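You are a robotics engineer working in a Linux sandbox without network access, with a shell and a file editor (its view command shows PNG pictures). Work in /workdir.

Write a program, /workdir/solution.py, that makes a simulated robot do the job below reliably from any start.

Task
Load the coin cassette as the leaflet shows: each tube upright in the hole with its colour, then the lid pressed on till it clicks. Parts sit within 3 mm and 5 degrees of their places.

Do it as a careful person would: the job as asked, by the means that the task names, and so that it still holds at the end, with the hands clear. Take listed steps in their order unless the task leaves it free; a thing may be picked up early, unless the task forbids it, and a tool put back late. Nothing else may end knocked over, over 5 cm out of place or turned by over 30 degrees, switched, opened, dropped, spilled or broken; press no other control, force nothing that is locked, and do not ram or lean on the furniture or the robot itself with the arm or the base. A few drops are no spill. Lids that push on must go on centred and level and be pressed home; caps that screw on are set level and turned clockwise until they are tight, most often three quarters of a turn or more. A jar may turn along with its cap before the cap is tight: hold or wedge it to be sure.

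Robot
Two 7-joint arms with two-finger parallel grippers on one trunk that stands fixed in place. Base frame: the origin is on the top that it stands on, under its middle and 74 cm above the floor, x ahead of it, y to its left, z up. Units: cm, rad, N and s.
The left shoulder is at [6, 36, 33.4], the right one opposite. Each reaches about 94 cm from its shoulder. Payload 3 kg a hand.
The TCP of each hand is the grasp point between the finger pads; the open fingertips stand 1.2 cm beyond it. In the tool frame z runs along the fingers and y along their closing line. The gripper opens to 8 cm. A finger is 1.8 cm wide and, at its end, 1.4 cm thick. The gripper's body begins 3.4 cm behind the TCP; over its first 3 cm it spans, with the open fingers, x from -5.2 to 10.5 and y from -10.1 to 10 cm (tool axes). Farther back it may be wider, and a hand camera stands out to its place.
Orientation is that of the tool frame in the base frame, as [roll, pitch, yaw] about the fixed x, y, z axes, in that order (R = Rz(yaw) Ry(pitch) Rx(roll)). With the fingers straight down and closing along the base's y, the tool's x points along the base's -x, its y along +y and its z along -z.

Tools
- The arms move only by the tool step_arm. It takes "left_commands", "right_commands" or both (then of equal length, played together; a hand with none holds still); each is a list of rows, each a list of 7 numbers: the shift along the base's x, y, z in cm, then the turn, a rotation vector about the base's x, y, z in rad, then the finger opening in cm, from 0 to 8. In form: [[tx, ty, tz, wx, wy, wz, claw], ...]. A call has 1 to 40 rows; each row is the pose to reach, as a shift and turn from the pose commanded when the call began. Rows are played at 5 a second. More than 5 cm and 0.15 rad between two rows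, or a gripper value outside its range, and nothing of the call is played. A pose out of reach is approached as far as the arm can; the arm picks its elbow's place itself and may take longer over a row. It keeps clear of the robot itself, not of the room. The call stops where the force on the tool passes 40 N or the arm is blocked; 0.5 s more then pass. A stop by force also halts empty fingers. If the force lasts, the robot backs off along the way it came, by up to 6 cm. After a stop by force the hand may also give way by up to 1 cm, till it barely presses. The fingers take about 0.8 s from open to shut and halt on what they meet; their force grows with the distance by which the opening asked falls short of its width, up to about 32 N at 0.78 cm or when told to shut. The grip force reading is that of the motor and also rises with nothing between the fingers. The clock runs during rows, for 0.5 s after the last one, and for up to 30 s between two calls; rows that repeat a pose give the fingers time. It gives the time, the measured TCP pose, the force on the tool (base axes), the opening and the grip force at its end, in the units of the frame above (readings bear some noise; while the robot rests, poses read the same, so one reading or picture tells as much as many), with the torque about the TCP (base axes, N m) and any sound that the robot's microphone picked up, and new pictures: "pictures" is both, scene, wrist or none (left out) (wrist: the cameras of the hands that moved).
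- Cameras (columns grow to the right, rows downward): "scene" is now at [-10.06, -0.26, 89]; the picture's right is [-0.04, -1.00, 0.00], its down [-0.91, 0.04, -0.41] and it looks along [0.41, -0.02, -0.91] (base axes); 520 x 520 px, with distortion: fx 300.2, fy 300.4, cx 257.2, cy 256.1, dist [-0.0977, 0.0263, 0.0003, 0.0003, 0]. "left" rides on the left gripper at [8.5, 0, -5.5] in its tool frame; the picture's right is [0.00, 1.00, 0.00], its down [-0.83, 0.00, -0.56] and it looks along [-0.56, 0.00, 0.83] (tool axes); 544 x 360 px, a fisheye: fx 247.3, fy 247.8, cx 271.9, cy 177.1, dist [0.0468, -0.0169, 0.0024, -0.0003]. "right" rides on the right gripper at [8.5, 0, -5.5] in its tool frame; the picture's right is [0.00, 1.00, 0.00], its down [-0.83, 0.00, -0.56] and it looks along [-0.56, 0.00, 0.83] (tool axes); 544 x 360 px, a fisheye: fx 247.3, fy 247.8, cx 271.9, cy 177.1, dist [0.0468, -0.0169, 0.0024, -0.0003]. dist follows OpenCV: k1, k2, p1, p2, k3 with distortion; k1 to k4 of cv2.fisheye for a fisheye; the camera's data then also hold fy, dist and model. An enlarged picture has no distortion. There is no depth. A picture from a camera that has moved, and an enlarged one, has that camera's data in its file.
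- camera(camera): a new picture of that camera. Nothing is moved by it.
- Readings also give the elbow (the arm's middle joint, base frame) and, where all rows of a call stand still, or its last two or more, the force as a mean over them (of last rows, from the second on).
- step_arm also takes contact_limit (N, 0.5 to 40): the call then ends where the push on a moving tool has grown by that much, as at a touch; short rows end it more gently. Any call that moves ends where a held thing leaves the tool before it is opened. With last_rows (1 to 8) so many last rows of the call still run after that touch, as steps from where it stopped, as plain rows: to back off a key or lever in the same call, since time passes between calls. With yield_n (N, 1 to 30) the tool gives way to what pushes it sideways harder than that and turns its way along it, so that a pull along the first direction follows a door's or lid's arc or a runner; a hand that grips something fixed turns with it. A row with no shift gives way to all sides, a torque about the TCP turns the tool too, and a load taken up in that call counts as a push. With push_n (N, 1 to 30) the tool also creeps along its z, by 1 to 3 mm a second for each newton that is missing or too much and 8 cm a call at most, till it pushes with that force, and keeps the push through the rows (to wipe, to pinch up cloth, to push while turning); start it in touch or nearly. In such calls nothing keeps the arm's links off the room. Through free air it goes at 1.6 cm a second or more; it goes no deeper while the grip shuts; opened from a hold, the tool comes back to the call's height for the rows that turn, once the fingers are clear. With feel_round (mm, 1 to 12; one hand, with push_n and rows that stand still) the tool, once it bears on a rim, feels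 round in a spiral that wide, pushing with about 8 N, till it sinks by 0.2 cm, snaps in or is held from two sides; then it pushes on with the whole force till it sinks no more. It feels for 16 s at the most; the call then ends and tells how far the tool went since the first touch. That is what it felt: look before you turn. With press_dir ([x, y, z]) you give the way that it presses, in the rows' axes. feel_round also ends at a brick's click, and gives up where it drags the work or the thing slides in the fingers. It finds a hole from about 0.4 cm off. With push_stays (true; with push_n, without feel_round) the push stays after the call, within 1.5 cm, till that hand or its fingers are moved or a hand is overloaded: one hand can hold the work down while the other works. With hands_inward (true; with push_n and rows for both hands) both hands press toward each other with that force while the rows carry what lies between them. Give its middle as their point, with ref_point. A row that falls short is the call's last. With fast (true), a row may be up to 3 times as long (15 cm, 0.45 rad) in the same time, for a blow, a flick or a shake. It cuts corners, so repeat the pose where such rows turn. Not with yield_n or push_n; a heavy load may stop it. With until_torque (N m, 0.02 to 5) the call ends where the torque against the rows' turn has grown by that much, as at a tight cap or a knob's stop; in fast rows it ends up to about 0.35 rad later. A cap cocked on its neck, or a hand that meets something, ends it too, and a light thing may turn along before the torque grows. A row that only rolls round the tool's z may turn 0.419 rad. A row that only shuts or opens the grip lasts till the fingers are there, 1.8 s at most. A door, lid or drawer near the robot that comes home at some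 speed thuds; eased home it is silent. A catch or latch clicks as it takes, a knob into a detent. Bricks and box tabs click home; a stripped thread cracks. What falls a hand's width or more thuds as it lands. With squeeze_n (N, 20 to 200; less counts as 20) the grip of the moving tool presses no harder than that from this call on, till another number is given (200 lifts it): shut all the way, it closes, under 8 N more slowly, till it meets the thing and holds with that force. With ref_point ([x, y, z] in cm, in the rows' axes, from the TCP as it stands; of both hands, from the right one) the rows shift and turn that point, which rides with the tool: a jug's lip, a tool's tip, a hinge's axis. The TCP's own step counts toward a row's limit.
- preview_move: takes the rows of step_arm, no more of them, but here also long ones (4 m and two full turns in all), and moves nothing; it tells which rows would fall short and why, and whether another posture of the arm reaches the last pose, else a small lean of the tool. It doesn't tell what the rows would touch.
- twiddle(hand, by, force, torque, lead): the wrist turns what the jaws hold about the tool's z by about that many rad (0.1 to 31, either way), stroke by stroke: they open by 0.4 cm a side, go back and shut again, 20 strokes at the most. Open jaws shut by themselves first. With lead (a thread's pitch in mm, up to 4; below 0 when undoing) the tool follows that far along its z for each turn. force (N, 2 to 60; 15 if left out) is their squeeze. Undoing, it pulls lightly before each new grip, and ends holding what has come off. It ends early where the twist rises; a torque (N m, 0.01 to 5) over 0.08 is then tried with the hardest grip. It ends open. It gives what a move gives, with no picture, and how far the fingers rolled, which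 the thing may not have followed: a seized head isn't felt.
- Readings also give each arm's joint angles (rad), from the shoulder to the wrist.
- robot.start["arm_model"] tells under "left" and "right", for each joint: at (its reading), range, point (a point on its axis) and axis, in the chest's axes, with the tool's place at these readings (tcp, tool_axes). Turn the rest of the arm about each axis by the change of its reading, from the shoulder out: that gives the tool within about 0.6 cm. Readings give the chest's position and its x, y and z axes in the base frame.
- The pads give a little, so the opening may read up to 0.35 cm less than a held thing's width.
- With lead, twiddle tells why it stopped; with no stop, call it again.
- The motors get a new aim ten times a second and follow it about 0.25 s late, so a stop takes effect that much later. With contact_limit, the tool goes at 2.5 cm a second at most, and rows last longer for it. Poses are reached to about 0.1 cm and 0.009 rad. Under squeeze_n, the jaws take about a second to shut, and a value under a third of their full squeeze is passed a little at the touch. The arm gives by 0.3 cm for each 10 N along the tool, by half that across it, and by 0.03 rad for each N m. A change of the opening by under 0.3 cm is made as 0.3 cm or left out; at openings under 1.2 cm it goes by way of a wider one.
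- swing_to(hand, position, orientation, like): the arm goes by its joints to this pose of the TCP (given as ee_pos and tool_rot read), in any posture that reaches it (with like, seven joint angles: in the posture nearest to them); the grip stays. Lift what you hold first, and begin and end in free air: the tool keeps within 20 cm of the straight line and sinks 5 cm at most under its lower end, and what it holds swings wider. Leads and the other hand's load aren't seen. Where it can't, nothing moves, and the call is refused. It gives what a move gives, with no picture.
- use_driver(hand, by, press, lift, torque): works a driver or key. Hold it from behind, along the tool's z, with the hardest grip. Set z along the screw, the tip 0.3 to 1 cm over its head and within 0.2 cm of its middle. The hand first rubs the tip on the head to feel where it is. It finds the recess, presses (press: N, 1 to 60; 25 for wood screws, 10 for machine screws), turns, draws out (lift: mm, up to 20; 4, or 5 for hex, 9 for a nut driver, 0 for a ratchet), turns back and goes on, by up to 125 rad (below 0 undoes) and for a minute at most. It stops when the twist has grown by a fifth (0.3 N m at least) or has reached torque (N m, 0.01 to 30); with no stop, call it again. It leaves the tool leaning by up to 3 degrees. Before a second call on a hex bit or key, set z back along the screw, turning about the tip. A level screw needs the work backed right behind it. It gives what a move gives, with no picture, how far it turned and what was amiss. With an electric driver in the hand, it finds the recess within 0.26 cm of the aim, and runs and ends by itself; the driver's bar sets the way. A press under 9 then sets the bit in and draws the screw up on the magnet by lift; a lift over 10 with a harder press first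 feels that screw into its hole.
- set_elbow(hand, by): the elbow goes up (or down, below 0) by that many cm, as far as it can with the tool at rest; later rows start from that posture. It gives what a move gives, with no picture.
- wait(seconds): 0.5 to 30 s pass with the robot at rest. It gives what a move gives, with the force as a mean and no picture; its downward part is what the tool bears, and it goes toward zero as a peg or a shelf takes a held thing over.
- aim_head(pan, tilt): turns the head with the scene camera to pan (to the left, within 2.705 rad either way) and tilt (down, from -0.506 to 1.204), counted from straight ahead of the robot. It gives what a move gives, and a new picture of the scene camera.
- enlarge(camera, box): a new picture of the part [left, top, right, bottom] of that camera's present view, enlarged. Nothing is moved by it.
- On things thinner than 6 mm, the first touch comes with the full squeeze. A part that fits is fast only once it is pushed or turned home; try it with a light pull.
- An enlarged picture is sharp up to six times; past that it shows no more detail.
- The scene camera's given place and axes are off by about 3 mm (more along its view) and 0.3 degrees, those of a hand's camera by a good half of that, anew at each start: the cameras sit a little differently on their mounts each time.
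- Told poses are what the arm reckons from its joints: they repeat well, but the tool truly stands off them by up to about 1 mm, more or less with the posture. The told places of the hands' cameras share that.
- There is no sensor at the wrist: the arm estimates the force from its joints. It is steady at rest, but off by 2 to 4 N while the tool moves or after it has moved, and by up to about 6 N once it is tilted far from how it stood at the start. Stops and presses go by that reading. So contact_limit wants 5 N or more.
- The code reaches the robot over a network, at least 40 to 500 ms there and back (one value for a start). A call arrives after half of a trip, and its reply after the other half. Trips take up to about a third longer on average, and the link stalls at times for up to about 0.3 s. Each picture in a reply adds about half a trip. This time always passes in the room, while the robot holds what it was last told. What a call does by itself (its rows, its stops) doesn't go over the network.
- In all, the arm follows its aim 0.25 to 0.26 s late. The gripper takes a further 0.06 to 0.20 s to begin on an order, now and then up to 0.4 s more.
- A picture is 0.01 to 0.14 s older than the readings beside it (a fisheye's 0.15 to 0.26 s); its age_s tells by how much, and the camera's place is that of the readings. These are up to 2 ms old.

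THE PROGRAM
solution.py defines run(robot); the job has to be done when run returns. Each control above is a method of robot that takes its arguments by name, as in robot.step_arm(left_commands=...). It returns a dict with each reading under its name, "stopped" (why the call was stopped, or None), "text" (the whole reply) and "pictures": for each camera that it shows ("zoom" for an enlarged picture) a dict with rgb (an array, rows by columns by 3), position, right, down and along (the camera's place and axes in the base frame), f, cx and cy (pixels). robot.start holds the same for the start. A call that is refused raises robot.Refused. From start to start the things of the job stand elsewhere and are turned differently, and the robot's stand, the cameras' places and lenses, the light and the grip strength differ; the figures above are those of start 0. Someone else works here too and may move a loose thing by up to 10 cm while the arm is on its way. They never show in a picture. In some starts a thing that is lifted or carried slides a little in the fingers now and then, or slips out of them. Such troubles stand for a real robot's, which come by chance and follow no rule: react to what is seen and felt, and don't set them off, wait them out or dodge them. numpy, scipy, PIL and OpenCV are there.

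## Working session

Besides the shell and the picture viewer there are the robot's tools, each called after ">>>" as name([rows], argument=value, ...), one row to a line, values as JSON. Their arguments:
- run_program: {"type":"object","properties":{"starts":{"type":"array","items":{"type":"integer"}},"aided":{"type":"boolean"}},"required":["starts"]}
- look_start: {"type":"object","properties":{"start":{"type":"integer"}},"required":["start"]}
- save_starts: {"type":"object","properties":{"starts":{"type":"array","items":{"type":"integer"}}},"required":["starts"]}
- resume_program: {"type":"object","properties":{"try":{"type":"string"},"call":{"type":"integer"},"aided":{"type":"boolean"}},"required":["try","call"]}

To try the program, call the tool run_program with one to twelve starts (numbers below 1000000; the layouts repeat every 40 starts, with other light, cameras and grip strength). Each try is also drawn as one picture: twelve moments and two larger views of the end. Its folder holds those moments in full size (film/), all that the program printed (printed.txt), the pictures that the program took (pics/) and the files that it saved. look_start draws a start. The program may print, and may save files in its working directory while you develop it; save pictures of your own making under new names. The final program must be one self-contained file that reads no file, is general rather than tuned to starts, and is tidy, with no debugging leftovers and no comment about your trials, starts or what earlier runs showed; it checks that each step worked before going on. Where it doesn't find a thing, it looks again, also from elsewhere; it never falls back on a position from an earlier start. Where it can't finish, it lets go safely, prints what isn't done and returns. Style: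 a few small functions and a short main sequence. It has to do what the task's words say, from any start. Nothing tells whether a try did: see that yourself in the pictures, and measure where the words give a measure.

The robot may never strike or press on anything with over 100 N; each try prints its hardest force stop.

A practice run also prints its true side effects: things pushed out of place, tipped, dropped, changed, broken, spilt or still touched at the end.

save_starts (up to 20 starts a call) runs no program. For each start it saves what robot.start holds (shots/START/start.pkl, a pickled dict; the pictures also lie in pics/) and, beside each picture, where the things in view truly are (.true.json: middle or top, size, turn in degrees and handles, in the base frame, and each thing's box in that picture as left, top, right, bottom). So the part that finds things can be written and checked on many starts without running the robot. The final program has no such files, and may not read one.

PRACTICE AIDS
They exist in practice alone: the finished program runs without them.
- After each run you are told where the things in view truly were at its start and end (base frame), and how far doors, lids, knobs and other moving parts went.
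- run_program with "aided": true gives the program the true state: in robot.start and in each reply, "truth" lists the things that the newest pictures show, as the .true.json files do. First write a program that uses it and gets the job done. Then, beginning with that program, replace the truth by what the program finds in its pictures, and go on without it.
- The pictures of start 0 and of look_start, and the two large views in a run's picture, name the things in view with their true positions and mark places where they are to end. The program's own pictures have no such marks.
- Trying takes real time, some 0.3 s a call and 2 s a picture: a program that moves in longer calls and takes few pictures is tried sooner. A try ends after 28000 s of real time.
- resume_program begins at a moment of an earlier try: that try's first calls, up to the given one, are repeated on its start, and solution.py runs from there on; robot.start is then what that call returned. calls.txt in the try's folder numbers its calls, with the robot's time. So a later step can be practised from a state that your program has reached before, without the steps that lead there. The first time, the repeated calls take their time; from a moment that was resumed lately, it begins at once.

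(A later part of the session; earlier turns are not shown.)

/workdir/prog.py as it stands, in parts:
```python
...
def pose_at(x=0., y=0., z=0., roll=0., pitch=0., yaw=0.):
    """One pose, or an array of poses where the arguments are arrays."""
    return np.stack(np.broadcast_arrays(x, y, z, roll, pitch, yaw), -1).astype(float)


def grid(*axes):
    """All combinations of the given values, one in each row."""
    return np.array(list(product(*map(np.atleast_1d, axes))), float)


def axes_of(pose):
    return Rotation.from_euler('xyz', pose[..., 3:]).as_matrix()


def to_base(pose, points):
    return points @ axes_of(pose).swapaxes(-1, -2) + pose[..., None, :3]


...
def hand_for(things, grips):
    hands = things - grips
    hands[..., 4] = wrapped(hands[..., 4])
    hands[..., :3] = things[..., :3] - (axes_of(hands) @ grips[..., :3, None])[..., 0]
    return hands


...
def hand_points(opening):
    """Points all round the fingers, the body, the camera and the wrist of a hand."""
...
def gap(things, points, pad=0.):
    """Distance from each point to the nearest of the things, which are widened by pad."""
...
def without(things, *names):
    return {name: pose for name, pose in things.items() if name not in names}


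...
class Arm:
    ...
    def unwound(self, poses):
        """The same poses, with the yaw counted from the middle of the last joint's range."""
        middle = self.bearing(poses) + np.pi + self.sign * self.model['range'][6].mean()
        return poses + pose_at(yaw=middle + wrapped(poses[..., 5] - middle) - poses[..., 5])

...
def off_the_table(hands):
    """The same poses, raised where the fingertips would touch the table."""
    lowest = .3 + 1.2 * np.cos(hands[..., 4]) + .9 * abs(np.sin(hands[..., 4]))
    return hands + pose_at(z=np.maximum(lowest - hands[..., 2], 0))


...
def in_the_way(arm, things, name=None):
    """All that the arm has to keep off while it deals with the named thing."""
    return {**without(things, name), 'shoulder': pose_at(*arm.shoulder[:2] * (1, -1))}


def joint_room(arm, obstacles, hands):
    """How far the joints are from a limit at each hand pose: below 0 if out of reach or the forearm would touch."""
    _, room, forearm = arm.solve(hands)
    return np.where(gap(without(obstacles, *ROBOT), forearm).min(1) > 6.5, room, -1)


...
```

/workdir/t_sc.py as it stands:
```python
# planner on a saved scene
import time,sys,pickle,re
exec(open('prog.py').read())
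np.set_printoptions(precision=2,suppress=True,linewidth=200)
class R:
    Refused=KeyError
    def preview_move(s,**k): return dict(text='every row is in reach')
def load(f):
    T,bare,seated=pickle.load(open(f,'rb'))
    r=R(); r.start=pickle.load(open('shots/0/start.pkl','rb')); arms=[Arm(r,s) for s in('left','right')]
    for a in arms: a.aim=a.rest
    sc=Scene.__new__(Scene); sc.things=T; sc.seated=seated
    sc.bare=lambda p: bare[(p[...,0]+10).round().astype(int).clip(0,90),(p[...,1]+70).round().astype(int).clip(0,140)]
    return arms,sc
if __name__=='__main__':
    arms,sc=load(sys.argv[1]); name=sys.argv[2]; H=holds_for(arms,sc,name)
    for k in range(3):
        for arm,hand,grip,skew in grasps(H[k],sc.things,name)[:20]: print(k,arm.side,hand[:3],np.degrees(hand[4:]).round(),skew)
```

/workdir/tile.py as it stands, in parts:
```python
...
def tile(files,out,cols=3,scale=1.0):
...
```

```bash
cd /workdir && export OMP_NUM_THREADS=1; cut -c1-420 runs/045_start31/log.txt | head -20; ls runs/045_start31/*.pkl; f=$(ls runs/045_start31/scene_*.pkl | head -1); python t_sc.py $f lid; cat > t_31.py <<'EOF'
from t_sc import *
arms,sc=load(sys.argv[1]); n='lid'; pose=sc.things[n]
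turned=np.array([pose,pose+pose_at(yaw=np.pi)])
def ways(degrees, spots):
    grips = pose_at(pitch=np.radians(np.repeat(degrees, len(spots))))
    grips[:, :3] = -(axes_of(grips) @ np.tile(spots, (len(degrees), 1))[..., None])[..., 0]
    return grips
G=ways(np.arange(-60,61,15),grid(np.arange(-12,13,2),0,.65))
for arm in arms:
  for P in turned:
    hands=arm.unwound(off_the_table(hand_for(np.tile(P,(len(G),1)),G))); ob=in_the_way(arm,sc.things,n)
    room=joint_room(arm,ob,hands); pts=to_base(hands,hand_points(6.6))
    for h,r,p in zip(hands,room,pts):
        if r>0:
            g={k:round(float(gap({k:v},p).min()),1) for k,v in without(ob,'table').items()}; g={k:v for k,v in g.items() if v<1}
            if min(g.values(),default=1)>-1.5: print(arm.side,h[:3],np.degrees(h[4:]).round(),'room %.2f'%r,g)
EOF
python t_31.py $f
```

```text
[5 548s] SURVEY 4 leaflet 3.78 (43.8,-15.2,0.0 p0 y-1); frame 3.51 (29.6,-12.3,0.0 p0 y277); tape 1.48 (55.2,-63.0,0.0 p0 y0); stand 1 2.83 (19.4,14.2,0.0 p0 y252); stand 2 1.84 (25.9,-43.0,0.0 p0 y72); red inf (31.0,-21.6,6.5 p0 y277); blue inf (30.6,-17.9,6.5 p0 y277); orange inf (30.2,-14.1,6.5 p0 y277); green inf (29.8,-10.3,6.5 p0 y277); yellow inf (29.3,-6.5,6.5 p0 y277); purple inf (28.9,-2.8,6.5 p0 y277); lid
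[8 558s]   preview left hand would fall short: row 5, 6, 7 (row 5: the arm would meet the robot's body; short by 11.0 cm and 0.332 rad; no clear posture reaches the last pose from
[9 559s]   preview left hand would fall short: row 5, 6, 7 (row 5: the arm would meet the robot's body; short by 7.5 cm and 0.157 rad; no clear posture reaches the last pose from 
[10 560s]   preview left hand would fall short: row 5, 6, 7 (row 5: the arm would meet the robot's body; short by 3.6 cm and 0.07 rad; no clear posture reaches the last pose from h
[11 561s]   preview left hand would fall short: row 5, 6, 7 (row 5: the arm would meet the other arm; short by 1.3 cm and 0.052 rad; another posture of the arm reaches the last pos
[12 562s]   preview left hand would fall short: row 5, 6, 7 (row 5: the arm would meet the robot's body; short by 6.8 cm and 0.122 rad; another posture of the arm reaches the last 
[13 563s]   preview left hand would fall short: row 5, 6, 7 (row 5: the arm would meet the robot's body; short by 2.2 cm and 0.07 rad; another posture of the arm reaches the last p
[14 564s]   preview left hand would fall short: row 5, 6, 7 (row 5: the arm would meet the robot's body; short by 1.3 cm and 0.035 rad; another posture of the arm reaches the last 
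[15 565s]   preview left hand would fall short: row 3, 4 (row 3: the arm would meet the other arm; short by 5.4 cm and 0.105 rad; another posture of the arm reaches the last pose)
[16 566s]   preview left hand would fall short: row 3, 4, 5 (row 3: the arm would meet the other arm; short by 4.6 cm and 0.122 rad; another posture of the arm reaches the last pos
[20 581s] RETRY lid: no way to reach it
[34 628s] SURVEY 8 leaflet 8.20 (43.5,-15.2,0.0 p0 y-2); frame 6.33 (29.6,-12.5,0.0 p0 y276); tape 1.77 (55.2,-63.0,0.0 p0 y0); stand 1 5.35 (19.6,13.7,0.0 p0 y73); stand 2 2.87 (25.9,-43.0,0.0 p0 y73); red inf (31.1,-21.9,6.5 p0 y276); blue inf (30.7,-18.1,6.5 p0 y276); orange inf (30.2,-14.4,6.5 p0 y276); green inf (29.8,-10.6,6.5 p0 y276); yellow inf (29.4,-6.8,6.5 p0 y276); purple inf (29.0,-3.0,6.5 p0 y276); lid
[37 642s]   preview left hand would fall short: row 5, 6, 7 (row 5: the arm would meet the robot's body; short by 11.9 cm and 0.332 rad; no clear posture reaches the last pose from
[38 643s]   preview left hand would fall short: row 5, 6, 7 (row 5: the arm would meet the robot's body; short by 8.0 cm and 0.209 rad; no clear posture reaches the last pose from 
[39 644s]   preview left hand would fall short: row 5, 6, 7 (row 5: the arm would meet the robot's body; short by 4.6 cm and 0.087 rad; no clear posture reaches the last pose from 
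[40 645s]   preview left hand would fall short: row 3, 4, 5 (row 3: the arm would meet the robot's body; short by 12.7 cm and 0.227 rad; no clear posture reaches the last pose from
[41 646s]   preview left hand would fall short: row 3, 4, 5 (row 3: the arm would meet the robot's body; short by 5.8 cm and 0.157 rad; no clear posture reaches the last pose from 
[42 648s]   preview left hand would fall short: row 5, 6 (row 5: the arm would meet the other arm; short by 1.8 cm and 0.052 rad; another posture of the arm reaches the last pose)
[43 649s]   preview left hand would fall short: row 5, 6 (row 5: the arm would meet the other arm; short by 1.8 cm and 0.052 rad; another posture of the arm reaches the last pose)
[44 649s]   preview left hand would fall short: row 5, 6 (row 5: the arm would meet the other arm; short by 1.9 cm and 0.035 rad; another posture of the arm reaches the last pose)
runs/045_start31/scene_005.pkl
runs/045_start31/scene_034.pkl
runs/045_start31/scene_062.pkl
runs/045_start31/views_005.pkl
runs/045_start31/views_034.pkl
runs/045_start31/views_062.pkl
0 left [  2.95 -14.63   1.5 ] [  0. 153.] 0
0 left [  2.95 -14.63   1.5 ] [  0. -27.] 0
1 left [  2.95 -14.63   1.5 ] [  0. -27.] 0
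1 left [  2.95 -14.63   1.5 ] [  0. 153.] 0
1 left [  2.95 -14.63   1.69] [ 15. -27.] 0
1 left [  2.95 -14.63   1.69] [-15. -27.] 0
1 left [  2.95 -14.63   1.69] [-15. 153.] 0
1 left [ -0.61 -12.82   1.69] [ 15. -27.] 0
1 left [ -0.61 -12.82   1.69] [-15. 153.] 0
1 left [  2.95 -14.63   1.69] [ 15. 153.] 0
1 left [  6.52 -16.44   1.69] [-15. -27.] 0
1 left [  6.52 -16.44   1.69] [ 15. 153.] 0
1 left [  6.52 -16.44   1.79] [-30. -27.] 0
1 left [  6.52 -16.44   1.5 ] [  0. 153.] 0
1 left [  6.52 -16.44   1.5 ] [  0. -27.] 0
left [ -5.96 -10.1    1.78] [ 45. -27.] room 0.54 {'pole': -1.1, 'shoulder': 0.4}
left [ -4.18 -11.01   1.78] [ 45. -27.] room 0.56 {'pole': -0.3, 'shoulder': 0.3}
left [ -2.39 -11.91   1.78] [ 45. -27.] room 0.59 {'pole': 0.4, 'shoulder': 0.3}
left [ -0.61 -12.82   1.78] [ 45. -27.] room 0.63 {'base 2': 0.6, 'shoulder': 0.5}
left [-7.74 -9.2   1.79] [ 30. -27.] room 0.55 {'pole': -1.4}
left [ -5.96 -10.1    1.79] [ 30. -27.] room 0.59 {'pole': -0.7}
left [ -4.18 -11.01   1.79] [ 30. -27.] room 0.63 {'pole': -0.4}
left [ -2.39 -11.91   1.79] [ 30. -27.] room 0.67 {'pole': 0.1, 'shoulder': 0.7}
left [ -0.61 -12.82   1.79] [ 30. -27.] room 0.70 {'pole': 0.9, 'shoulder': 0.4}
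left [  1.17 -13.73   1.79] [ 30. -27.] room 0.73 {'base 2': 0.9, 'shoulder': 0.3}
left [  2.95 -14.63   1.79] [ 30. -27.] room 0.77 {'base 2': -0.2, 'shoulder': 0.3}
left [  4.74 -15.54   1.79] [ 30. -27.] room 0.80 {'base 2': -0.8, 'shoulder': 0.3}
left [  6.52 -16.44   1.79] [ 30. -27.] room 0.83 {'base 2': -1.0, 'shoulder': 0.4}
left [-7.74 -9.2   1.69] [ 15. -27.] room 0.67 {'pole': -1.4}
left [ -5.96 -10.1    1.69] [ 15. -27.] room 0.69 {'pole': -1.0}
left [ -4.18 -11.01   1.69] [ 15. -27.] room 0.71 {'pole': -0.2}
left [ -2.39 -11.91   1.69] [ 15. -27.] room 0.73 {'pole': 0.2}
left [ -0.61 -12.82   1.69] [ 15. -27.] room 0.75 {'pole': 0.6}
left [  1.17 -13.73   1.69] [ 15. -27.] room 0.78 {}
left [  2.95 -14.63   1.69] [ 15. -27.] room 0.81 {'shoulder': 0.9}
left [  4.74 -15.54   1.69] [ 15. -27.] room 0.84 {'base 2': 0.4, 'shoulder': 0.4}
left [  6.52 -16.44   1.69] [ 15. -27.] room 0.88 {'base 2': -0.5, 'shoulder': 0.3}
left [  8.3  -17.35   1.69] [ 15. -27.] room 0.92 {'base 2': -1.0, 'shoulder': 0.3}
left [ 10.09 -18.26   1.69] [ 15. -27.] room 0.96 {'base 2': -1.0, 'shoulder': 0.3}
left [ 11.87 -19.16   1.69] [ 15. -27.] room 1.00 {'base 2': -1.0, 'shoulder': 0.4}
left [ 13.65 -20.07   1.69] [ 15. -27.] room 1.05 {'base 2': -1.0, 'shoulder': 0.8}
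left [ -5.96 -10.1    1.5 ] [  0. -27.] room 0.61 {'pole': -1.4}
left [ -4.18 -11.01   1.5 ] [  0. -27.] room 0.62 {'pole': -1.0}
left [ -2.39 -11.91   1.5 ] [  0. -27.] room 0.64 {'pole': -0.1}
left [ -0.61 -12.82   1.5 ] [  0. -27.] room 0.66 {'pole': -0.1}
left [  1.17 -13.73   1.5 ] [  0. -27.] room 0.69 {'pole': 0.3}
left [  2.95 -14.63   1.5 ] [  0. -27.] room 0.71 {}
left [  4.74 -15.54   1.5 ] [  0. -27.] room 0.74 {}
left [  6.52 -16.44   1.5 ] [  0. -27.] room 0.77 {}
left [  8.3  -17.35   1.5 ] [  0. -27.] room 0.81 {'base 2': 0.1}
left [ 10.09 -18.26   1.5 ] [  0. -27.] room 0.84 {'base 2': -0.6, 'shoulder': 0.7}
left [ 11.87 -19.16   1.5 ] [  0. -27.] room 0.88 {'base 2': -1.0, 'shoulder': 0.4}
left [ 13.65 -20.07   1.5 ] [  0. -27.] room 0.92 {'base 2': -1.0, 'shoulder': 0.3}
left [ -5.96 -10.1    1.69] [-15. -27.] room 0.52 {'pole': -1.4}
left [ -2.39 -11.91   1.69] [-15. -27.] room 0.50 {'pole': -1.2}
left [ -0.61 -12.82   1.69] [-15. -27.] room 0.50 {'pole': -0.6}
left [  1.17 -13.73   1.69] [-15. -27.] room 0.50 {'pole': -0.2}
left [  2.95 -14.63   1.69] [-15. -27.] room 0.51 {}
left [  4.74 -15.54   1.69] [-15. -27.] room 0.52 {}
left [  6.52 -16.44   1.69] [-15. -27.] room 0.54 {}
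left [  8.3  -17.35   1.69] [-15. -27.] room 0.56 {'base 2': 0.6}
left [ 10.09 -18.26   1.69] [-15. -27.] room 0.58 {'base 2': -0.3}
left [ 11.87 -19.16   1.69] [-15. -27.] room 0.60 {'base 2': -0.9}
left [ 13.65 -20.07   1.69] [-15. -27.] room 0.63 {'base 2': -1.0}
left [ -0.61 -12.82   1.79] [-30. -27.] room 0.12 {'pole': -1.4}
left [  1.17 -13.73   1.79] [-30. -27.] room 0.10 {'pole': -0.8}
left [  2.95 -14.63   1.79] [-30. -27.] room 0.08 {'pole': -0.1}
left [  4.74 -15.54   1.79] [-30. -27.] room 0.07 {'pole': 0.5}
left [  6.52 -16.44   1.79] [-30. -27.] room 0.05 {}
left [  8.3  -17.35   1.79] [-30. -27.] room 0.04 {}
left [ 10.09 -18.26   1.79] [-30. -27.] room 0.04 {'base 2': 0.1}
left [ 11.87 -19.16   1.79] [-30. -27.] room 0.04 {'base 2': -0.6}
left [ 13.65 -20.07   1.79] [-30. -27.] room 0.04 {'base 2': -0.9}
left [-7.74 -9.2   1.78] [-45. -27.] room 0.39 {'pole': -1.4}
left [  2.95 -14.63   1.78] [-45. -27.] room 0.31 {'pole': -1.3}
left [  4.74 -15.54   1.78] [-45. -27.] room 0.29 {'pole': -0.7}
left [  6.52 -16.44   1.78] [-45. -27.] room 0.28 {'pole': 0.2}
left [  8.3  -17.35   1.78] [-45. -27.] room 0.27 {}
left [ 10.09 -18.26   1.78] [-45. -27.] room 0.25 {'base 2': 0.7}
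left [ 11.87 -19.16   1.78] [-45. -27.] room 0.24 {'base 2': -0.3}
left [ 13.65 -20.07   1.78] [-45. -27.] room 0.22 {'base 2': -0.8}
left [ -5.96 -10.1    1.68] [-60. -27.] room 0.64 {'pole': -1.4}
left [ -4.18 -11.01   1.68] [-60. -27.] room 0.63 {'pole': -1.4}
left [  2.95 -14.63   1.68] [-60. -27.] room 0.58 {'pole': -1.4}
left [  4.74 -15.54   1.68] [-60. -27.] room 0.57 {'pole': -1.0}
left [  6.52 -16.44   1.68] [-60. -27.] room 0.55 {'pole': -0.1}
left [  8.3  -17.35   1.68] [-60. -27.] room 0.54 {'pole': 0.1}
left [ 10.09 -18.26   1.68] [-60. -27.] room 0.53 {}
left [ 11.87 -19.16   1.68] [-60. -27.] room 0.51 {'base 2': 0.2}
left [ 13.65 -20.07   1.68] [-60. -27.] room 0.50 {'base 2': -0.6}
left [ 13.65 -20.07   1.69] [ 15. 153.] room 0.41 {'base 2': -1.0}
left [ 11.87 -19.16   1.69] [ 15. 153.] room 0.35 {'base 2': -0.9}
left [ 10.09 -18.26   1.69] [ 15. 153.] room 0.30 {'base 2': -0.3}
left [  8.3  -17.35   1.69] [ 15. 153.] room 0.24 {'base 2': 0.6}
left [  6.52 -16.44   1.69] [ 15. 153.] room 0.19 {}
left [  4.74 -15.54   1.69] [ 15. 153.] room 0.14 {}
left [  2.95 -14.63   1.69] [ 15. 153.] room 0.10 {}
left [  1.17 -13.73   1.69] [ 15. 153.] room 0.05 {'pole': -0.2}
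left [ -0.61 -12.82   1.69] [ 15. 153.] room 0.01 {'pole': -0.6}
left [ 13.65 -20.07   1.5 ] [  0. 153.] room 0.92 {'base 2': -1.0, 'shoulder': 0.3}
left [ 11.87 -19.16   1.5 ] [  0. 153.] room 0.88 {'base 2': -1.0, 'shoulder': 0.4}
left [ 10.09 -18.26   1.5 ] [  0. 153.] room 0.84 {'base 2': -0.6, 'shoulder': 0.7}
left [  8.3  -17.35   1.5 ] [  0. 153.] room 0.81 {'base 2': 0.1}
left [  6.52 -16.44   1.5 ] [  0. 153.] room 0.77 {}
left [  4.74 -15.54   1.5 ] [  0. 153.] room 0.74 {}
left [  2.95 -14.63   1.5 ] [  0. 153.] room 0.71 {}
left [  1.17 -13.73   1.5 ] [  0. 153.] room 0.69 {'pole': 0.3}
left [ -0.61 -12.82   1.5 ] [  0. 153.] room 0.66 {'pole': -0.1}
left [ -2.39 -11.91   1.5 ] [  0. 153.] room 0.64 {'pole': -0.1}
left [ -4.18 -11.01   1.5 ] [  0. 153.] room 0.62 {'pole': -1.0}
left [ -5.96 -10.1    1.5 ] [  0. 153.] room 0.61 {'pole': -1.4}
left [ 13.65 -20.07   1.69] [-15. 153.] room 1.05 {'base 2': -1.0, 'shoulder': 0.8}
left [ 11.87 -19.16   1.69] [-15. 153.] room 1.00 {'base 2': -1.0, 'shoulder': 0.4}
left [ 10.09 -18.26   1.69] [-15. 153.] room 0.96 {'base 2': -1.0, 'shoulder': 0.3}
left [  8.3  -17.35   1.69] [-15. 153.] room 0.92 {'base 2': -1.0, 'shoulder': 0.3}
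left [  6.52 -16.44   1.69] [-15. 153.] room 0.88 {'base 2': -0.5, 'shoulder': 0.3}
left [  4.74 -15.54   1.69] [-15. 153.] room 0.84 {'base 2': 0.4, 'shoulder': 0.4}
left [  2.95 -14.63   1.69] [-15. 153.] room 0.81 {'shoulder': 0.9}
left [  1.17 -13.73   1.69] [-15. 153.] room 0.78 {}
left [ -0.61 -12.82   1.69] [-15. 153.] room 0.75 {'pole': 0.6}
left [ -2.39 -11.91   1.69] [-15. 153.] room 0.73 {'pole': 0.2}
left [ -4.18 -11.01   1.69] [-15. 153.] room 0.71 {'pole': -0.2}
left [ -5.96 -10.1    1.69] [-15. 153.] room 0.69 {'pole': -1.0}
left [-7.74 -9.2   1.69] [-15. 153.] room 0.67 {'pole': -1.4}
left [  6.52 -16.44   1.79] [-30. 153.] room 0.83 {'base 2': -1.0, 'shoulder': 0.4}
left [  4.74 -15.54   1.79] [-30. 153.] room 0.80 {'base 2': -0.8, 'shoulder': 0.3}
left [  2.95 -14.63   1.79] [-30. 153.] room 0.77 {'base 2': -0.2, 'shoulder': 0.3}
left [  1.17 -13.73   1.79] [-30. 153.] room 0.73 {'base 2': 0.9, 'shoulder': 0.3}
left [ -0.61 -12.82   1.79] [-30. 153.] room 0.70 {'pole': 0.9, 'shoulder': 0.4}
left [ -2.39 -11.91   1.79] [-30. 153.] room 0.67 {'pole': 0.1, 'shoulder': 0.7}
left [ -4.18 -11.01   1.79] [-30. 153.] room 0.63 {'pole': -0.4}
left [ -5.96 -10.1    1.79] [-30. 153.] room 0.59 {'pole': -0.7}
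left [-7.74 -9.2   1.79] [-30. 153.] room 0.55 {'pole': -1.4}
left [ -0.61 -12.82   1.78] [-45. 153.] room 0.63 {'base 2': 0.6, 'shoulder': 0.5}
left [ -2.39 -11.91   1.78] [-45. 153.] room 0.59 {'pole': 0.4, 'shoulder': 0.3}
left [ -4.18 -11.01   1.78] [-45. 153.] room 0.56 {'pole': -0.3, 'shoulder': 0.3}
left [ -5.96 -10.1    1.78] [-45. 153.] room 0.54 {'pole': -1.1, 'shoulder': 0.4}
right [ -5.96 -10.1    1.68] [ 60. 333.] room 0.13 {'pole': -1.0}
right [ -4.18 -11.01   1.68] [ 60. 333.] room 0.11 {'pole': -0.3}
right [ -2.39 -11.91   1.68] [ 60. 333.] room 0.10 {'pole': 0.5, 'base 2': 0.7}
right [ -0.61 -12.82   1.68] [ 60. 333.] room 0.10 {'base 2': -0.3}
right [  1.17 -13.73   1.68] [ 60. 333.] room 0.10 {'base 2': -0.9}
right [  2.95 -14.63   1.68] [ 60. 333.] room 0.10 {'base 2': -1.0}
right [  4.74 -15.54   1.68] [ 60. 333.] room 0.10 {'frame': 0.4, 'base 2': -1.0}
right [  6.52 -16.44   1.68] [ 60. 333.] room 0.11 {'frame': 0.1, 'base 2': -1.0}
right [  8.3  -17.35   1.68] [ 60. 333.] room 0.12 {'frame': -0.2, 'base 2': -1.0}
right [ 10.09 -18.26   1.68] [ 60. 333.] room 0.13 {'frame': -0.7, 'red': 0.5, 'base 2': -1.0}
right [ 11.87 -19.16   1.68] [ 60. 333.] room 0.15 {'frame': -0.3, 'red': 0.5, 'base 2': -0.9}
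right [ 13.65 -20.07   1.68] [ 60. 333.] room 0.17 {'frame': -0.3, 'red': 0.8, 'blue': -0.4, 'base 2': -0.8}
right [ -5.96 -10.1    1.78] [ 45. 333.] room 0.13 {'pole': -1.1}
right [ -4.18 -11.01   1.78] [ 45. 333.] room 0.10 {'pole': -0.3}
right [ -2.39 -11.91   1.78] [ 45. 333.] room 0.08 {'pole': 0.4}
right [ -0.61 -12.82   1.78] [ 45. 333.] room 0.06 {'base 2': 0.6}
right [  1.17 -13.73   1.78] [ 45. 333.] room 0.04 {'base 2': -0.4}
right [  2.95 -14.63   1.78] [ 45. 333.] room 0.03 {'base 2': -0.9}
right [  4.74 -15.54   1.78] [ 45. 333.] room 0.03 {'base 2': -1.0}
right [  6.52 -16.44   1.78] [ 45. 333.] room 0.03 {'base 2': -1.0}
right [  8.3  -17.35   1.78] [ 45. 333.] room 0.03 {'base 2': -1.0}
right [ 10.09 -18.26   1.78] [ 45. 333.] room 0.04 {'base 2': -1.0}
right [ 11.87 -19.16   1.78] [ 45. 333.] room 0.05 {'base 2': -1.0}
right [ 13.65 -20.07   1.78] [ 45. 333.] room 0.06 {'frame': -0.1, 'base 2': -0.9}
right [-7.74 -9.2   1.79] [ 30. 333.] room 0.02 {'pole': -1.4}
right [ -5.96 -10.1    1.79] [ 30. 333.] room 0.04 {'pole': -0.7}
right [ -4.18 -11.01   1.79] [ 30. 333.] room 0.05 {'pole': -0.4}
right [ -2.39 -11.91   1.79] [ 30. 333.] room 0.07 {'pole': 0.1}
right [ -0.61 -12.82   1.79] [ 30. 333.] room 0.08 {'pole': 0.9}
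right [  1.17 -13.73   1.79] [ 30. 333.] room 0.07 {'base 2': 0.9}
right [  2.95 -14.63   1.79] [ 30. 333.] room 0.04 {'base 2': -0.2}
right [  4.74 -15.54   1.79] [ 30. 333.] room 0.03 {'base 2': -0.8}
right [  6.52 -16.44   1.79] [ 30. 333.] room 0.01 {'base 2': -1.0}
right [  8.3  -17.35   1.79] [ 30. 333.] room 0.00 {'base 2': -1.0}
right [ 13.65 -20.07   1.79] [ 30. 333.] room 0.00 {'base 2': -1.0}
right [-7.74 -9.2   1.69] [ 15. 333.] room 0.04 {'pole': -1.4}
right [ -5.96 -10.1    1.69] [ 15. 333.] room 0.00 {'pole': -1.0}
right [ -5.96 -10.1    1.5 ] [  0. 333.] room 0.04 {'pole': -1.4}
right [ -4.18 -11.01   1.5 ] [  0. 333.] room 0.00 {'pole': -1.0}
right [ -5.96 -10.1    1.69] [-15. 333.] room 0.19 {'pole': -1.4}
right [ -2.39 -11.91   1.69] [-15. 333.] room 0.12 {'pole': -1.2}
right [ -0.61 -12.82   1.69] [-15. 333.] room 0.10 {'pole': -0.6}
right [  1.17 -13.73   1.69] [-15. 333.] room 0.08 {'pole': -0.2}
right [  2.95 -14.63   1.69] [-15. 333.] room 0.06 {}
right [  4.74 -15.54   1.69] [-15. 333.] room 0.01 {}
right [ -0.61 -12.82   1.79] [-30. 333.] room 0.19 {'pole': -1.4}
right [  1.17 -13.73   1.79] [-30. 333.] room 0.15 {'pole': -0.8}
right [  2.95 -14.63   1.79] [-30. 333.] room 0.12 {'pole': -0.1}
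right [  4.74 -15.54   1.79] [-30. 333.] room 0.09 {'pole': 0.5}
right [  6.52 -16.44   1.79] [-30. 333.] room 0.06 {}
right [  8.3  -17.35   1.79] [-30. 333.] room 0.04 {}
right [ 10.09 -18.26   1.79] [-30. 333.] room 0.02 {'base 2': 0.1}
right [ 11.87 -19.16   1.79] [-30. 333.] room 0.01 {'base 2': -0.6}
right [ 13.65 -20.07   1.79] [-30. 333.] room 0.00 {'base 2': -0.9}
right [-7.74 -9.2   1.78] [-45. 333.] room 0.54 {'pole': -1.4}
right [  2.95 -14.63   1.78] [-45. 333.] room 0.25 {'pole': -1.3}
right [  4.74 -15.54   1.78] [-45. 333.] room 0.21 {'pole': -0.7}
right [  6.52 -16.44   1.78] [-45. 333.] room 0.17 {'pole': 0.2}
right [  8.3  -17.35   1.78] [-45. 333.] room 0.14 {}
right [ 10.09 -18.26   1.78] [-45. 333.] room 0.11 {'base 2': 0.7}
right [ 11.87 -19.16   1.78] [-45. 333.] room 0.09 {'base 2': -0.3}
right [ 13.65 -20.07   1.78] [-45. 333.] room 0.07 {'base 2': -0.8}
right [ -5.96 -10.1    1.68] [-60. 333.] room 0.63 {'pole': -1.4}
right [ -4.18 -11.01   1.68] [-60. 333.] room 0.61 {'pole': -1.4}
right [  2.95 -14.63   1.68] [-60. 333.] room 0.40 {'pole': -1.4}
right [  4.74 -15.54   1.68] [-60. 333.] room 0.36 {'pole': -1.0}
right [  6.52 -16.44   1.68] [-60. 333.] room 0.32 {'pole': -0.1}
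right [  8.3  -17.35   1.68] [-60. 333.] room 0.28 {'pole': 0.1}
right [ 10.09 -18.26   1.68] [-60. 333.] room 0.24 {}
right [ 11.87 -19.16   1.68] [-60. 333.] room 0.21 {'base 2': 0.2}
right [ 13.65 -20.07   1.68] [-60. 333.] room 0.18 {'base 2': -0.6}
right [ -4.18 -11.01   1.68] [ 60. 513.] room 0.43 {'pole': -1.4}
right [ -5.96 -10.1    1.68] [ 60. 513.] room 0.42 {'pole': -1.4}
right [-7.74 -9.2   1.78] [ 45. 513.] room 0.39 {'pole': -1.4}
right [ -2.39 -11.91   1.69] [ 15. 513.] room 0.12 {'pole': -1.2}
right [ -5.96 -10.1    1.69] [ 15. 513.] room 0.19 {'pole': -1.4}
right [-7.74 -9.2   1.69] [-15. 513.] room 0.04 {'pole': -1.4}
right [ 13.65 -20.07   1.79] [-30. 153.] room 0.00 {'base 2': -1.0}
right [  8.3  -17.35   1.79] [-30. 153.] room 0.00 {'base 2': -1.0}
right [  6.52 -16.44   1.79] [-30. 153.] room 0.01 {'base 2': -1.0}
right [  4.74 -15.54   1.79] [-30. 153.] room 0.03 {'base 2': -0.8}
right [  2.95 -14.63   1.79] [-30. 153.] room 0.04 {'base 2': -0.2}
right [  1.17 -13.73   1.79] [-30. 153.] room 0.07 {'base 2': 0.9}
right [ -0.61 -12.82   1.79] [-30. 153.] room 0.08 {'pole': 0.9}
right [ 13.65 -20.07   1.78] [-45. 153.] room 0.06 {'frame': 0.6, 'base 2': -0.9}
right [ 11.87 -19.16   1.78] [-45. 153.] room 0.05 {'base 2': -1.0}
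right [ 10.09 -18.26   1.78] [-45. 153.] room 0.04 {'base 2': -1.0}
right [  8.3  -17.35   1.78] [-45. 153.] room 0.03 {'base 2': -1.0}
right [  6.52 -16.44   1.78] [-45. 153.] room 0.03 {'base 2': -1.0}
right [  4.74 -15.54   1.78] [-45. 153.] room 0.03 {'base 2': -1.0}
right [  2.95 -14.63   1.78] [-45. 153.] room 0.03 {'base 2': -0.9}
right [  1.17 -13.73   1.78] [-45. 153.] room 0.04 {'base 2': -0.4}
right [ -0.61 -12.82   1.78] [-45. 153.] room 0.06 {'base 2': 0.6}
right [ 13.65 -20.07   1.68] [-60. 153.] room 0.17 {'frame': -0.3, 'red': 0.8, 'blue': -0.4, 'base 2': -0.8}
right [ 11.87 -19.16   1.68] [-60. 153.] room 0.15 {'frame': -0.3, 'red': 0.5, 'base 2': -0.9}
right [ 10.09 -18.26   1.68] [-60. 153.] room 0.13 {'frame': -0.7, 'red': 0.5, 'base 2': -1.0}
right [  8.3  -17.35   1.68] [-60. 153.] room 0.12 {'frame': -0.2, 'base 2': -1.0}
right [  6.52 -16.44   1.68] [-60. 153.] room 0.11 {'frame': 0.1, 'base 2': -1.0}
right [  4.74 -15.54   1.68] [-60. 153.] room 0.10 {'frame': 0.4, 'base 2': -1.0}
right [  2.95 -14.63   1.68] [-60. 153.] room 0.10 {'base 2': -1.0}
right [  1.17 -13.73   1.68] [-60. 153.] room 0.10 {'base 2': -0.9}
right [ -0.61 -12.82   1.68] [-60. 153.] room 0.10 {'base 2': -0.3}
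```

```bash
cd /workdir && cat build.sh && cat src/e_plan.py
```

```text
#!/bin/sh
cat src/a_*.py src/b_*.py src/c_*.py src/d_*.py src/e_*.py src/f_*.py > prog.py
if [ "$1" = clean ]; then cp prog.py solution.py; else cat prog.py src/z_dbg.py $1 > solution.py; fi
python -c "import ast;ast.parse(open('solution.py').read())" && wc -l prog.py


# ---------------------------------------------------------------- planning

LOOK_HEIGHT = 14                                # of the TCP over a thing, before it is grasped
LEVELS = np.array([8, 12, 15, 18, 23, 32, 41])  # at which the TCP may travel
HUBS = grid((22, 32, 44), (-40, -24, -8, 8, 24, 40))        # by way of which it may travel
Move = namedtuple('Move', 'name kind arm grip skew there onward end')
SEAT, STAND, LAY, DRAG = range(4)               # the kinds of move, the most direct first


def opening_for(name, skew=0.):
    return min((width_of(name) + 1.8 * abs(np.sin(skew))) / np.cos(skew) + 2.4, 8)


def grips_for(name):
    """Ways to hold a thing, by the kind of move: to seat it, to stand it elsewhere, to lay it anew."""
    def ways(degrees, spots):
        grips = pose_at(pitch=np.radians(np.repeat(degrees, len(spots))))
        grips[:, :3] = -(axes_of(grips) @ np.tile(spots, (len(degrees), 1))[..., None])[..., 0]
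        return grips

    if name == 'lid':
        along = grid((0, -4, 4, -8, 8), 0, .65)
        return [ways([0], along[:1]), ways([0, -15, 15, 30], along), ways([-45, -30, 45], along)]
    return [ways([0, -15, 15, -25, 25, -35, 35], grid(0, 0, (3.05, 3.6))),
            ways([-55, -48, -40, -30, -15, 0, 15, 30, 40, 48, 55, 65, 75], [(0, 0, 2.75), (-.5, 0, 3.5), (.5, 0, 3.5)]),
            ways([-140, -130, -120, -105, -90, -75, -65, 90, 105, 120, 130, 140], grid(0, 0, (0, -2, 2, -3.8, 3.8)))]


def off_the_table(hands):
    """The same poses, raised where the fingertips would touch the table."""
    lowest = .3 + 1.2 * np.cos(hands[..., 4]) + .9 * abs(np.sin(hands[..., 4]))
    return hands + pose_at(z=np.maximum(lowest - hands[..., 2], 0))


def over(hands):
    return hands + pose_at(z=np.maximum(LOOK_HEIGHT - hands[..., 2], 5.5))


def in_the_way(arm, things, name=None):
    """All that the arm has to keep off while it deals with the named thing."""
    return {**without(things, name), 'shoulder': pose_at(*arm.shoulder[:2] * (1, -1))}


def joint_room(arm, obstacles, hands):
    """How far the joints are from a limit at each hand pose: below 0 if out of reach or the forearm would touch."""
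    _, room, forearm = arm.solve(hands)
    return np.where(gap(without(obstacles, *ROBOT), forearm).min(1) > 6.5, room, -1)


def awkwardness(arm, obstacles, hands, opening, least_gap=.6):
    """A cost for each hand pose, infinite where it is out of reach or would touch something."""
    cost, room = np.full(len(hands), np.inf), joint_room(arm, obstacles, hands)
    fit = (room > .04) & (abs(hands[:, 4]) < 1.35)
    if fit.any():
        points = to_base(hands[fit], hand_points(opening))
        cost[fit] = 5 * (.35 - room[fit]).clip(0) + abs(hands[fit, 4]) + .3 * CHANCE.random(fit.sum())
        cost[fit] += .3 * (28 - np.linalg.norm(hands[fit, :2] - arm.shoulder[:2] * (1, -1), axis=1)).clip(0)
        for pad, price in ((least_gap, np.inf), (1.4, 2), (3, 1)):
            cost[fit] += np.where(gap(obstacles, points, pad).min(1) < 0, price, 0)
    return cost


def grasps(holds, things, name):
    """The ways to take a thing, given the grips for each arm, easiest first: (arm, hand pose, grip, skew).

    Fingers that come down skew on a lying tube turn it into line as they shut.
    """
    pose, found = things[name], []
    if is_standing(name, pose):
        turned = pose * (1, 1, 1, 0, 0, 0) + pose_at(yaw=(np.arange(36) + CHANCE.random()) * np.pi / 18)
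    else:
        turned = np.array([pose, pose * (1, 1, 1, -1, -1, 1) + pose_at(yaw=np.pi)])
    for arm, skew in product(holds, (0, -.3, .3, -.6, .6, -.85, .85) if name in TUBES and len(turned) == 2 else [0]):
        poses = np.repeat(turned, len(holds[arm]), 0)
        hands = off_the_table(hand_for(poses, np.tile(holds[arm], (len(turned), 1))))
        grips, hands = grip_of(hands, poses), arm.unwound(hands + pose_at(yaw=skew))
        obstacles, opening = in_the_way(arm, things, name), opening_for(name, skew)
        off_middle = np.linalg.norm(grips[:, :3], axis=1)
        cost = awkwardness(arm, obstacles, hands, opening) + 3 * abs(skew) + .2 * off_middle + 2.5 * (off_middle > 3.3)
        cost += .02 * np.linalg.norm(hands[:, :2] - arm.shoulder[:2], axis=1)
        for k in np.flatnonzero((cost < np.inf) & (arm.solve(over(hands))[1] > .02)):
            if gap({name: pose}, to_base(hands[k], hand_points(opening))).min() > .15 + .4 * abs(skew) and (
                    not skew or gap(obstacles, to_base(thing_in(hands[k], grips[k]), hull(name))).min() > -.7):
                found.append((cost[k], arm, hands[k], grips[k], skew))
    return [way[1:] for way in sorted(found, key=lambda way: way[0])]


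def release_pose(name, frame, grip):
    """Where a thing is let go: a slanted hand keeps over the other tubes and lets its own sink the rest of the way."""
    return seat_of(name, frame) + 2.5 * abs(grip[4]) * UP


def ways_to_seat(arm, scene, name, grip):
    """Ways to the seat, easiest first: (the thing's pose there, the hand's pose beside it for a look)."""
    frame, obstacles = scene.things['frame'], in_the_way(arm, scene.things, name)
    turn, side, second = grid((0, np.pi), (-1, 1), (0, 1)).T
    aside, rise = (13.5 - 3.5 * second, 5.5) if name == 'lid' else (7, 5.5 + 7.5 * second)
    seats = arm.unwound(release_pose(name, frame, grip) + pose_at(yaw=turn))
    hands = hand_for(seats, grip)
    besides = hands + pose_at(*np.outer(axes_of(frame)[:2, 1], side * aside), rise)
    cost = awkwardness(arm, obstacles, besides, opening_for(name)) + side + 2.5 * second
    cost += awkwardness(arm, without(obstacles, 'base 1', 'base 2', 'shoulder'), hands, opening_for(name), .4)
    cost[gap(obstacles, to_base(thing_in(besides, grip), hull(name)), 1.5).min(1) < 1] = np.inf
    return [(seats[k], besides[k]) for k in np.argsort(cost) if cost[k] < np.inf]


def ways_to_spot(arm, scene, name, grip, near):
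    """Ways to set a thing down on the bare mat, easiest first: (its pose there, the hand's pose over it)."""
    obstacles = in_the_way(arm, scene.things, name)
    pitch = 0 if -1.05 < wrapped(grip[4]) < 1.4 else np.pi / 2 * np.sign(wrapped(grip[4]))
    height = .8 if name == 'lid' else TUBES[name] if pitch else HALF
    spots = arm.unwound(grid(np.arange(18, 56, 3), np.arange(-45, 46, 3), height, 0, pitch, np.arange(12) * np.pi / 6))
    spots = spots[np.hypot(spots[:, 0] - arm.shoulder[0], abs(spots[:, 1]) - abs(arm.shoulder[1])) > 31]
    outline = to_base(spots, hull(name)[::3])
    room = gap(without(obstacles, 'table'), outline * (1, 1, 0) + (0, 0, .5)).min(1)
    cost = sum(.05 * np.linalg.norm(spots[:, :2] - end[:2], axis=1) for end in (near, scene.things['frame']))
    cost += abs(spots[:, 5] - near[5]) / 3 - .7 * room.clip(0, 10)
    cost -= 6 * scene.bare(spots[:, None, :3] + circle(0, 0, 0, 13, 12)[:, :3]).mean(1)
    cost[(room < 2.5) | ~scene.bare(outline).all(1)] = np.inf
    best = np.argsort(cost)[:900]
    hands = hand_for(spots[best], grip)
    cost = cost[best] + awkwardness(arm, obstacles, off_the_table(hands), opening_for(name))
    return [(spots[best[k]], hands[k] + 6 * UP) for k in np.argsort(cost) if cost[k] < np.inf]


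def clear_routes(arm, obstacles, points, start, goal, lowest):
    """Ways up, across and down to the goal on which the hand's points stay clear, low and short ones first."""
    def clear(poses, pad):
        swept = to_base(poses, points)
        return np.minimum(gap(obstacles, swept, pad), gap(obstacles, swept - (0, 0, 2), pad)).min(1) > 0

    def tops(pose, pad):
        """The pose raised to each level, or else to the nearest level that will do."""
        poses = pose + pose_at(z=(LEVELS.clip(lowest) - pose[2]).clip(0))
        fit = np.flatnonzero((np.minimum.accumulate(joint_room(arm, obstacles, poses)) > .01) & clear(poses, pad))
        return {level: tuple(poses[fit[abs(fit - level).argmin()]]) for level in range(len(LEVELS)) if len(fit)}.values()

    def length(way):
        return np.linalg.norm(np.diff([start, *way, goal], axis=0)[:, :3] * (1, 1, 2), axis=1).sum() + 8 * len(way)

    for pad in (1.4, .5):
        ways = [list(ends) for ends in np.array(sorted(set(zip(tops(start, pad), tops(goal, pad)))))]
        ways += [[a, np.r_[hub, max(a[2], b[2]), (a + b)[3:] / 2], b] for a, b in ways for hub in HUBS]
        for way in sorted(ways, key=length):
            if all(clear(between(way, step, step / 13), pad).all() for step in (12, 2)) \
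                    and joint_room(arm, obstacles, between(way, 4, .25)).min() > .01:
                yield way + [goal]


def route(arm, obstacles, points, goal, lowest=0, before=(), after=()):
    """The corners of a clear way to the goal that the arm can follow between those before and after, or None.

    A slanted hand may also begin by drawing back along its fingers.
    """
    start = [arm.aim, *before][-1]
    back = start + pose_at(*np.outer(axes_of(start)[:, 2], (2, 5)))
    may_back = abs(start[4]) > .5 and gap(without(obstacles, *ROBOT), to_base(back, points)).min() > 0
    for first in [[], [back[1]]][:1 + may_back]:
        for way in islice(clear_routes(arm, obstacles, points, [start, *first][-1], goal, lowest), 0, 13, 4):
            if arm.can_follow([*before, *first, *way, *after]):
                return first + way
    return None


def nearer_to_base(arm, hand):
    """The pose a little nearer to the nearer arm's base, so that it is in reach with room to spare."""
    return hand + pose_at(*.8 * unit(arm.shoulder[:2] * (1, arm.sign * np.sign(hand[1])) - hand[:2]))


def ways_on(arm, scene, name, grip, ends, before=()):
    """Those of the first ends that the arm can carry the thing to: (the corners of the way, its pose there)."""
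    points = np.r_[hand_points(width_of(name)), to_base(grip, hull(name))]
    for end, look in islice(ends, 5):
        hand = nearer_to_base(arm, hand_for(end, grip))
        corners = route(arm, in_the_way(arm, scene.things, name), points, look, 0, before, [hand + 5.5 * UP, hand])
        if corners:
            yield corners, end


def holds_for(arms, scene, name):
    """For each kind of grasp, the grips that each arm may use. For the seat: the least slanted that get there."""
    grips, seating = grips_for(name), {}
    for arm, grip in product(arms, grips[SEAT]):
        if arm not in seating and any(ways_on(arm, scene, name, grip, ways_to_seat(arm, scene, name, grip))):
            seating[arm] = grip[None]
    return [seating, dict.fromkeys(arms, grips[STAND]), dict.fromkeys(arms, grips[LAY])]


def helps(holds, scene, name, spot, kind):
    """Whether a thing at this spot can be taken further by a more direct kind of move."""
    return any(any(carries(holds, scene.having(name, spot), name, better, 3)) for better in range(kind))


def carries(holds, scene, name, kind, tries=24):
    """The moves of this kind that carry a thing nearer to its seat."""
    found = grasps(holds[kind], scene.things, name)
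    for arm, hand, grip, skew in (found[:6] + found[6::3])[:tries]:
        there = route(arm, in_the_way(arm, scene.things), hand_points(opening_for(name, skew)), over(hand), 18, (), [hand])
        if there:
            ends = ways_to_seat(arm, scene, name, grip) if kind == SEAT else (
                way for way in ways_to_spot(arm, scene, name, grip, hand)[:120:4] if helps(holds, scene, name, way[0], kind))
            for onward, end in islice(ways_on(arm, scene, name, grip, ends, there + [hand]), 2):
                yield Move(name, kind, arm, grip, skew, there, onward, end)


def presses(name, pose):
    """Hand poses that put the shut fingertips just over the top of a lying thing."""
    spots = grid((-11, -6, 0, 6, 11), (-1.2, 1.2), 0) if name == 'lid' else grid(0, 0, np.linspace(-4.2, 4.2, 5))
    tops = to_base(pose, spots)
    hands = grid(0, 0, .4 + TUBES.get(name, .8), 0, np.arange(-1, .8, .25), np.arange(24) * np.pi / 12)
    tips = (axes_of(hands) @ pose_at(.9 * np.sign(hands[:, 4]), 0, -1.2)[:, :3, None])[..., 0]
    hands = (hands + pose_at(*(tops[:, None] - tips).transpose(2, 0, 1))).reshape(-1, 6)
    return hands[gap({name: pose}, to_base(hands, hand_points(0))).min(1) > 0]


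def strokes(arm, scene, name):
    """The straight ways in which the arm can drag a thing over the mat: (room gained, shift, hand poses)."""
    def room(shift):
        return gap(without(obstacles, 'table'), outline + shift[:3] + (0, 0, 4)).clip(0, 12).mean()

    pose, obstacles = scene.things[name], {**in_the_way(arm, scene.things, name), 'margin': pose_at()}
    outline, starts = to_base(pose, hull(name)), arm.unwound(presses(name, pose))
    first = awkwardness(arm, obstacles, starts, 0)
    for heading in pose[5] + np.arange(0, 6.2, np.pi / 6 if name == 'lid' else np.pi):
        way, best = pose_at(np.cos(heading), np.sin(heading)), np.argsort(first)[:300]
        hands, cost = starts[best], first[best]
        for shift in np.outer(np.arange(2.5, 21, 2.5), way):
            cost = np.maximum(cost, awkwardness(arm, obstacles, hands + shift, 0))
            hands, cost = hands[cost < np.inf], cost[cost < np.inf]
            if not len(hands) or gap(without(obstacles, 'table'), outline + shift[:3]).min() < -.8:
                break
            x, y = (pose + shift)[:2]
            if x > 12 and (abs(y) < 36 or scene.bare((pose + shift + 15 * way)[None, None, :3]).all()):
                yield room(shift) - room(0 * shift), shift, hands[np.argsort(cost)[:15:5]]


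def drags(holds, scene, name):
    """The moves that drag a lying thing to where it can be grasped, then those that only make it freer."""
    found = [(*stroke, arm) for arm in holds[LAY] for stroke in strokes(arm, scene, name)]
    for must_help, (gain, shift, hands, arm) in product((True, False), sorted(found, key=lambda way: -way[0])[:24]):
        end = laid_flat(name, scene.things[name] + shift)
        if helps(holds, scene, name, end, DRAG) if must_help else gain > .5:
            for hand in hands:
                onward = [hand, hand + shift, over(hand + shift)]
                there = route(arm, in_the_way(arm, scene.things), hand_points(0), over(hand), 18, (), onward)
                if there:
                    yield Move(name, DRAG, arm, grip_of(hand, scene.things[name]), 0, there, onward, end)


def drawback(move):
    """How much higher than usual a move lifts the thing, and how slanted it seats it."""
    return max(0, *(corner[2] - 20 for corner in move.onward)) + 30 * abs(move.grip[4]) * (move.kind == SEAT)


def best_move(arms, scene, name, kinds):
    """Of the easiest moves for a thing, the one with the least drawback, or None."""
    holds, best = holds_for(arms, scene, name), None
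    for kind in kinds if holds[SEAT] else ():
        for move in islice(drags(holds, scene, name) if kind == DRAG else carries(holds, scene, name, kind), 20):
            best = min(best or move, move, key=drawback)
            if drawback(best) < .1:
                break
        if best:
            break
    return best


def plan(arms, scene, wanted):
    """The next move for the wanted thing, or else for one that is in its way."""
    def distance(name):
        return np.linalg.norm((scene.things[name] - places)[:, :2], axis=1).min()

    if wanted not in scene.things:
        raise Retry(f'{wanted}: not to be seen')
    places, cleared = np.array([scene.things[wanted], seat_of(wanted, scene.things['frame'])]), scene
    near = [name for name in without(SEATS, wanted, *scene.seated) if name in scene.things and distance(name) < 22]
    move = best_move(arms, scene, wanted, (SEAT, STAND, LAY))
    for name in sorted(near, key=distance):
        cleared = cleared.having(name, -100 * UP)
        if not move and best_move(arms, cleared, wanted, (SEAT, STAND, LAY)):
            move = best_move(arms, scene, name, (STAND, LAY))
    if not move and not is_standing(wanted, scene.things[wanted]):
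        move = best_move(arms, scene, wanted, [DRAG])
    if not move:
        raise Retry(f'{wanted}: no way to reach it')
    return move
```

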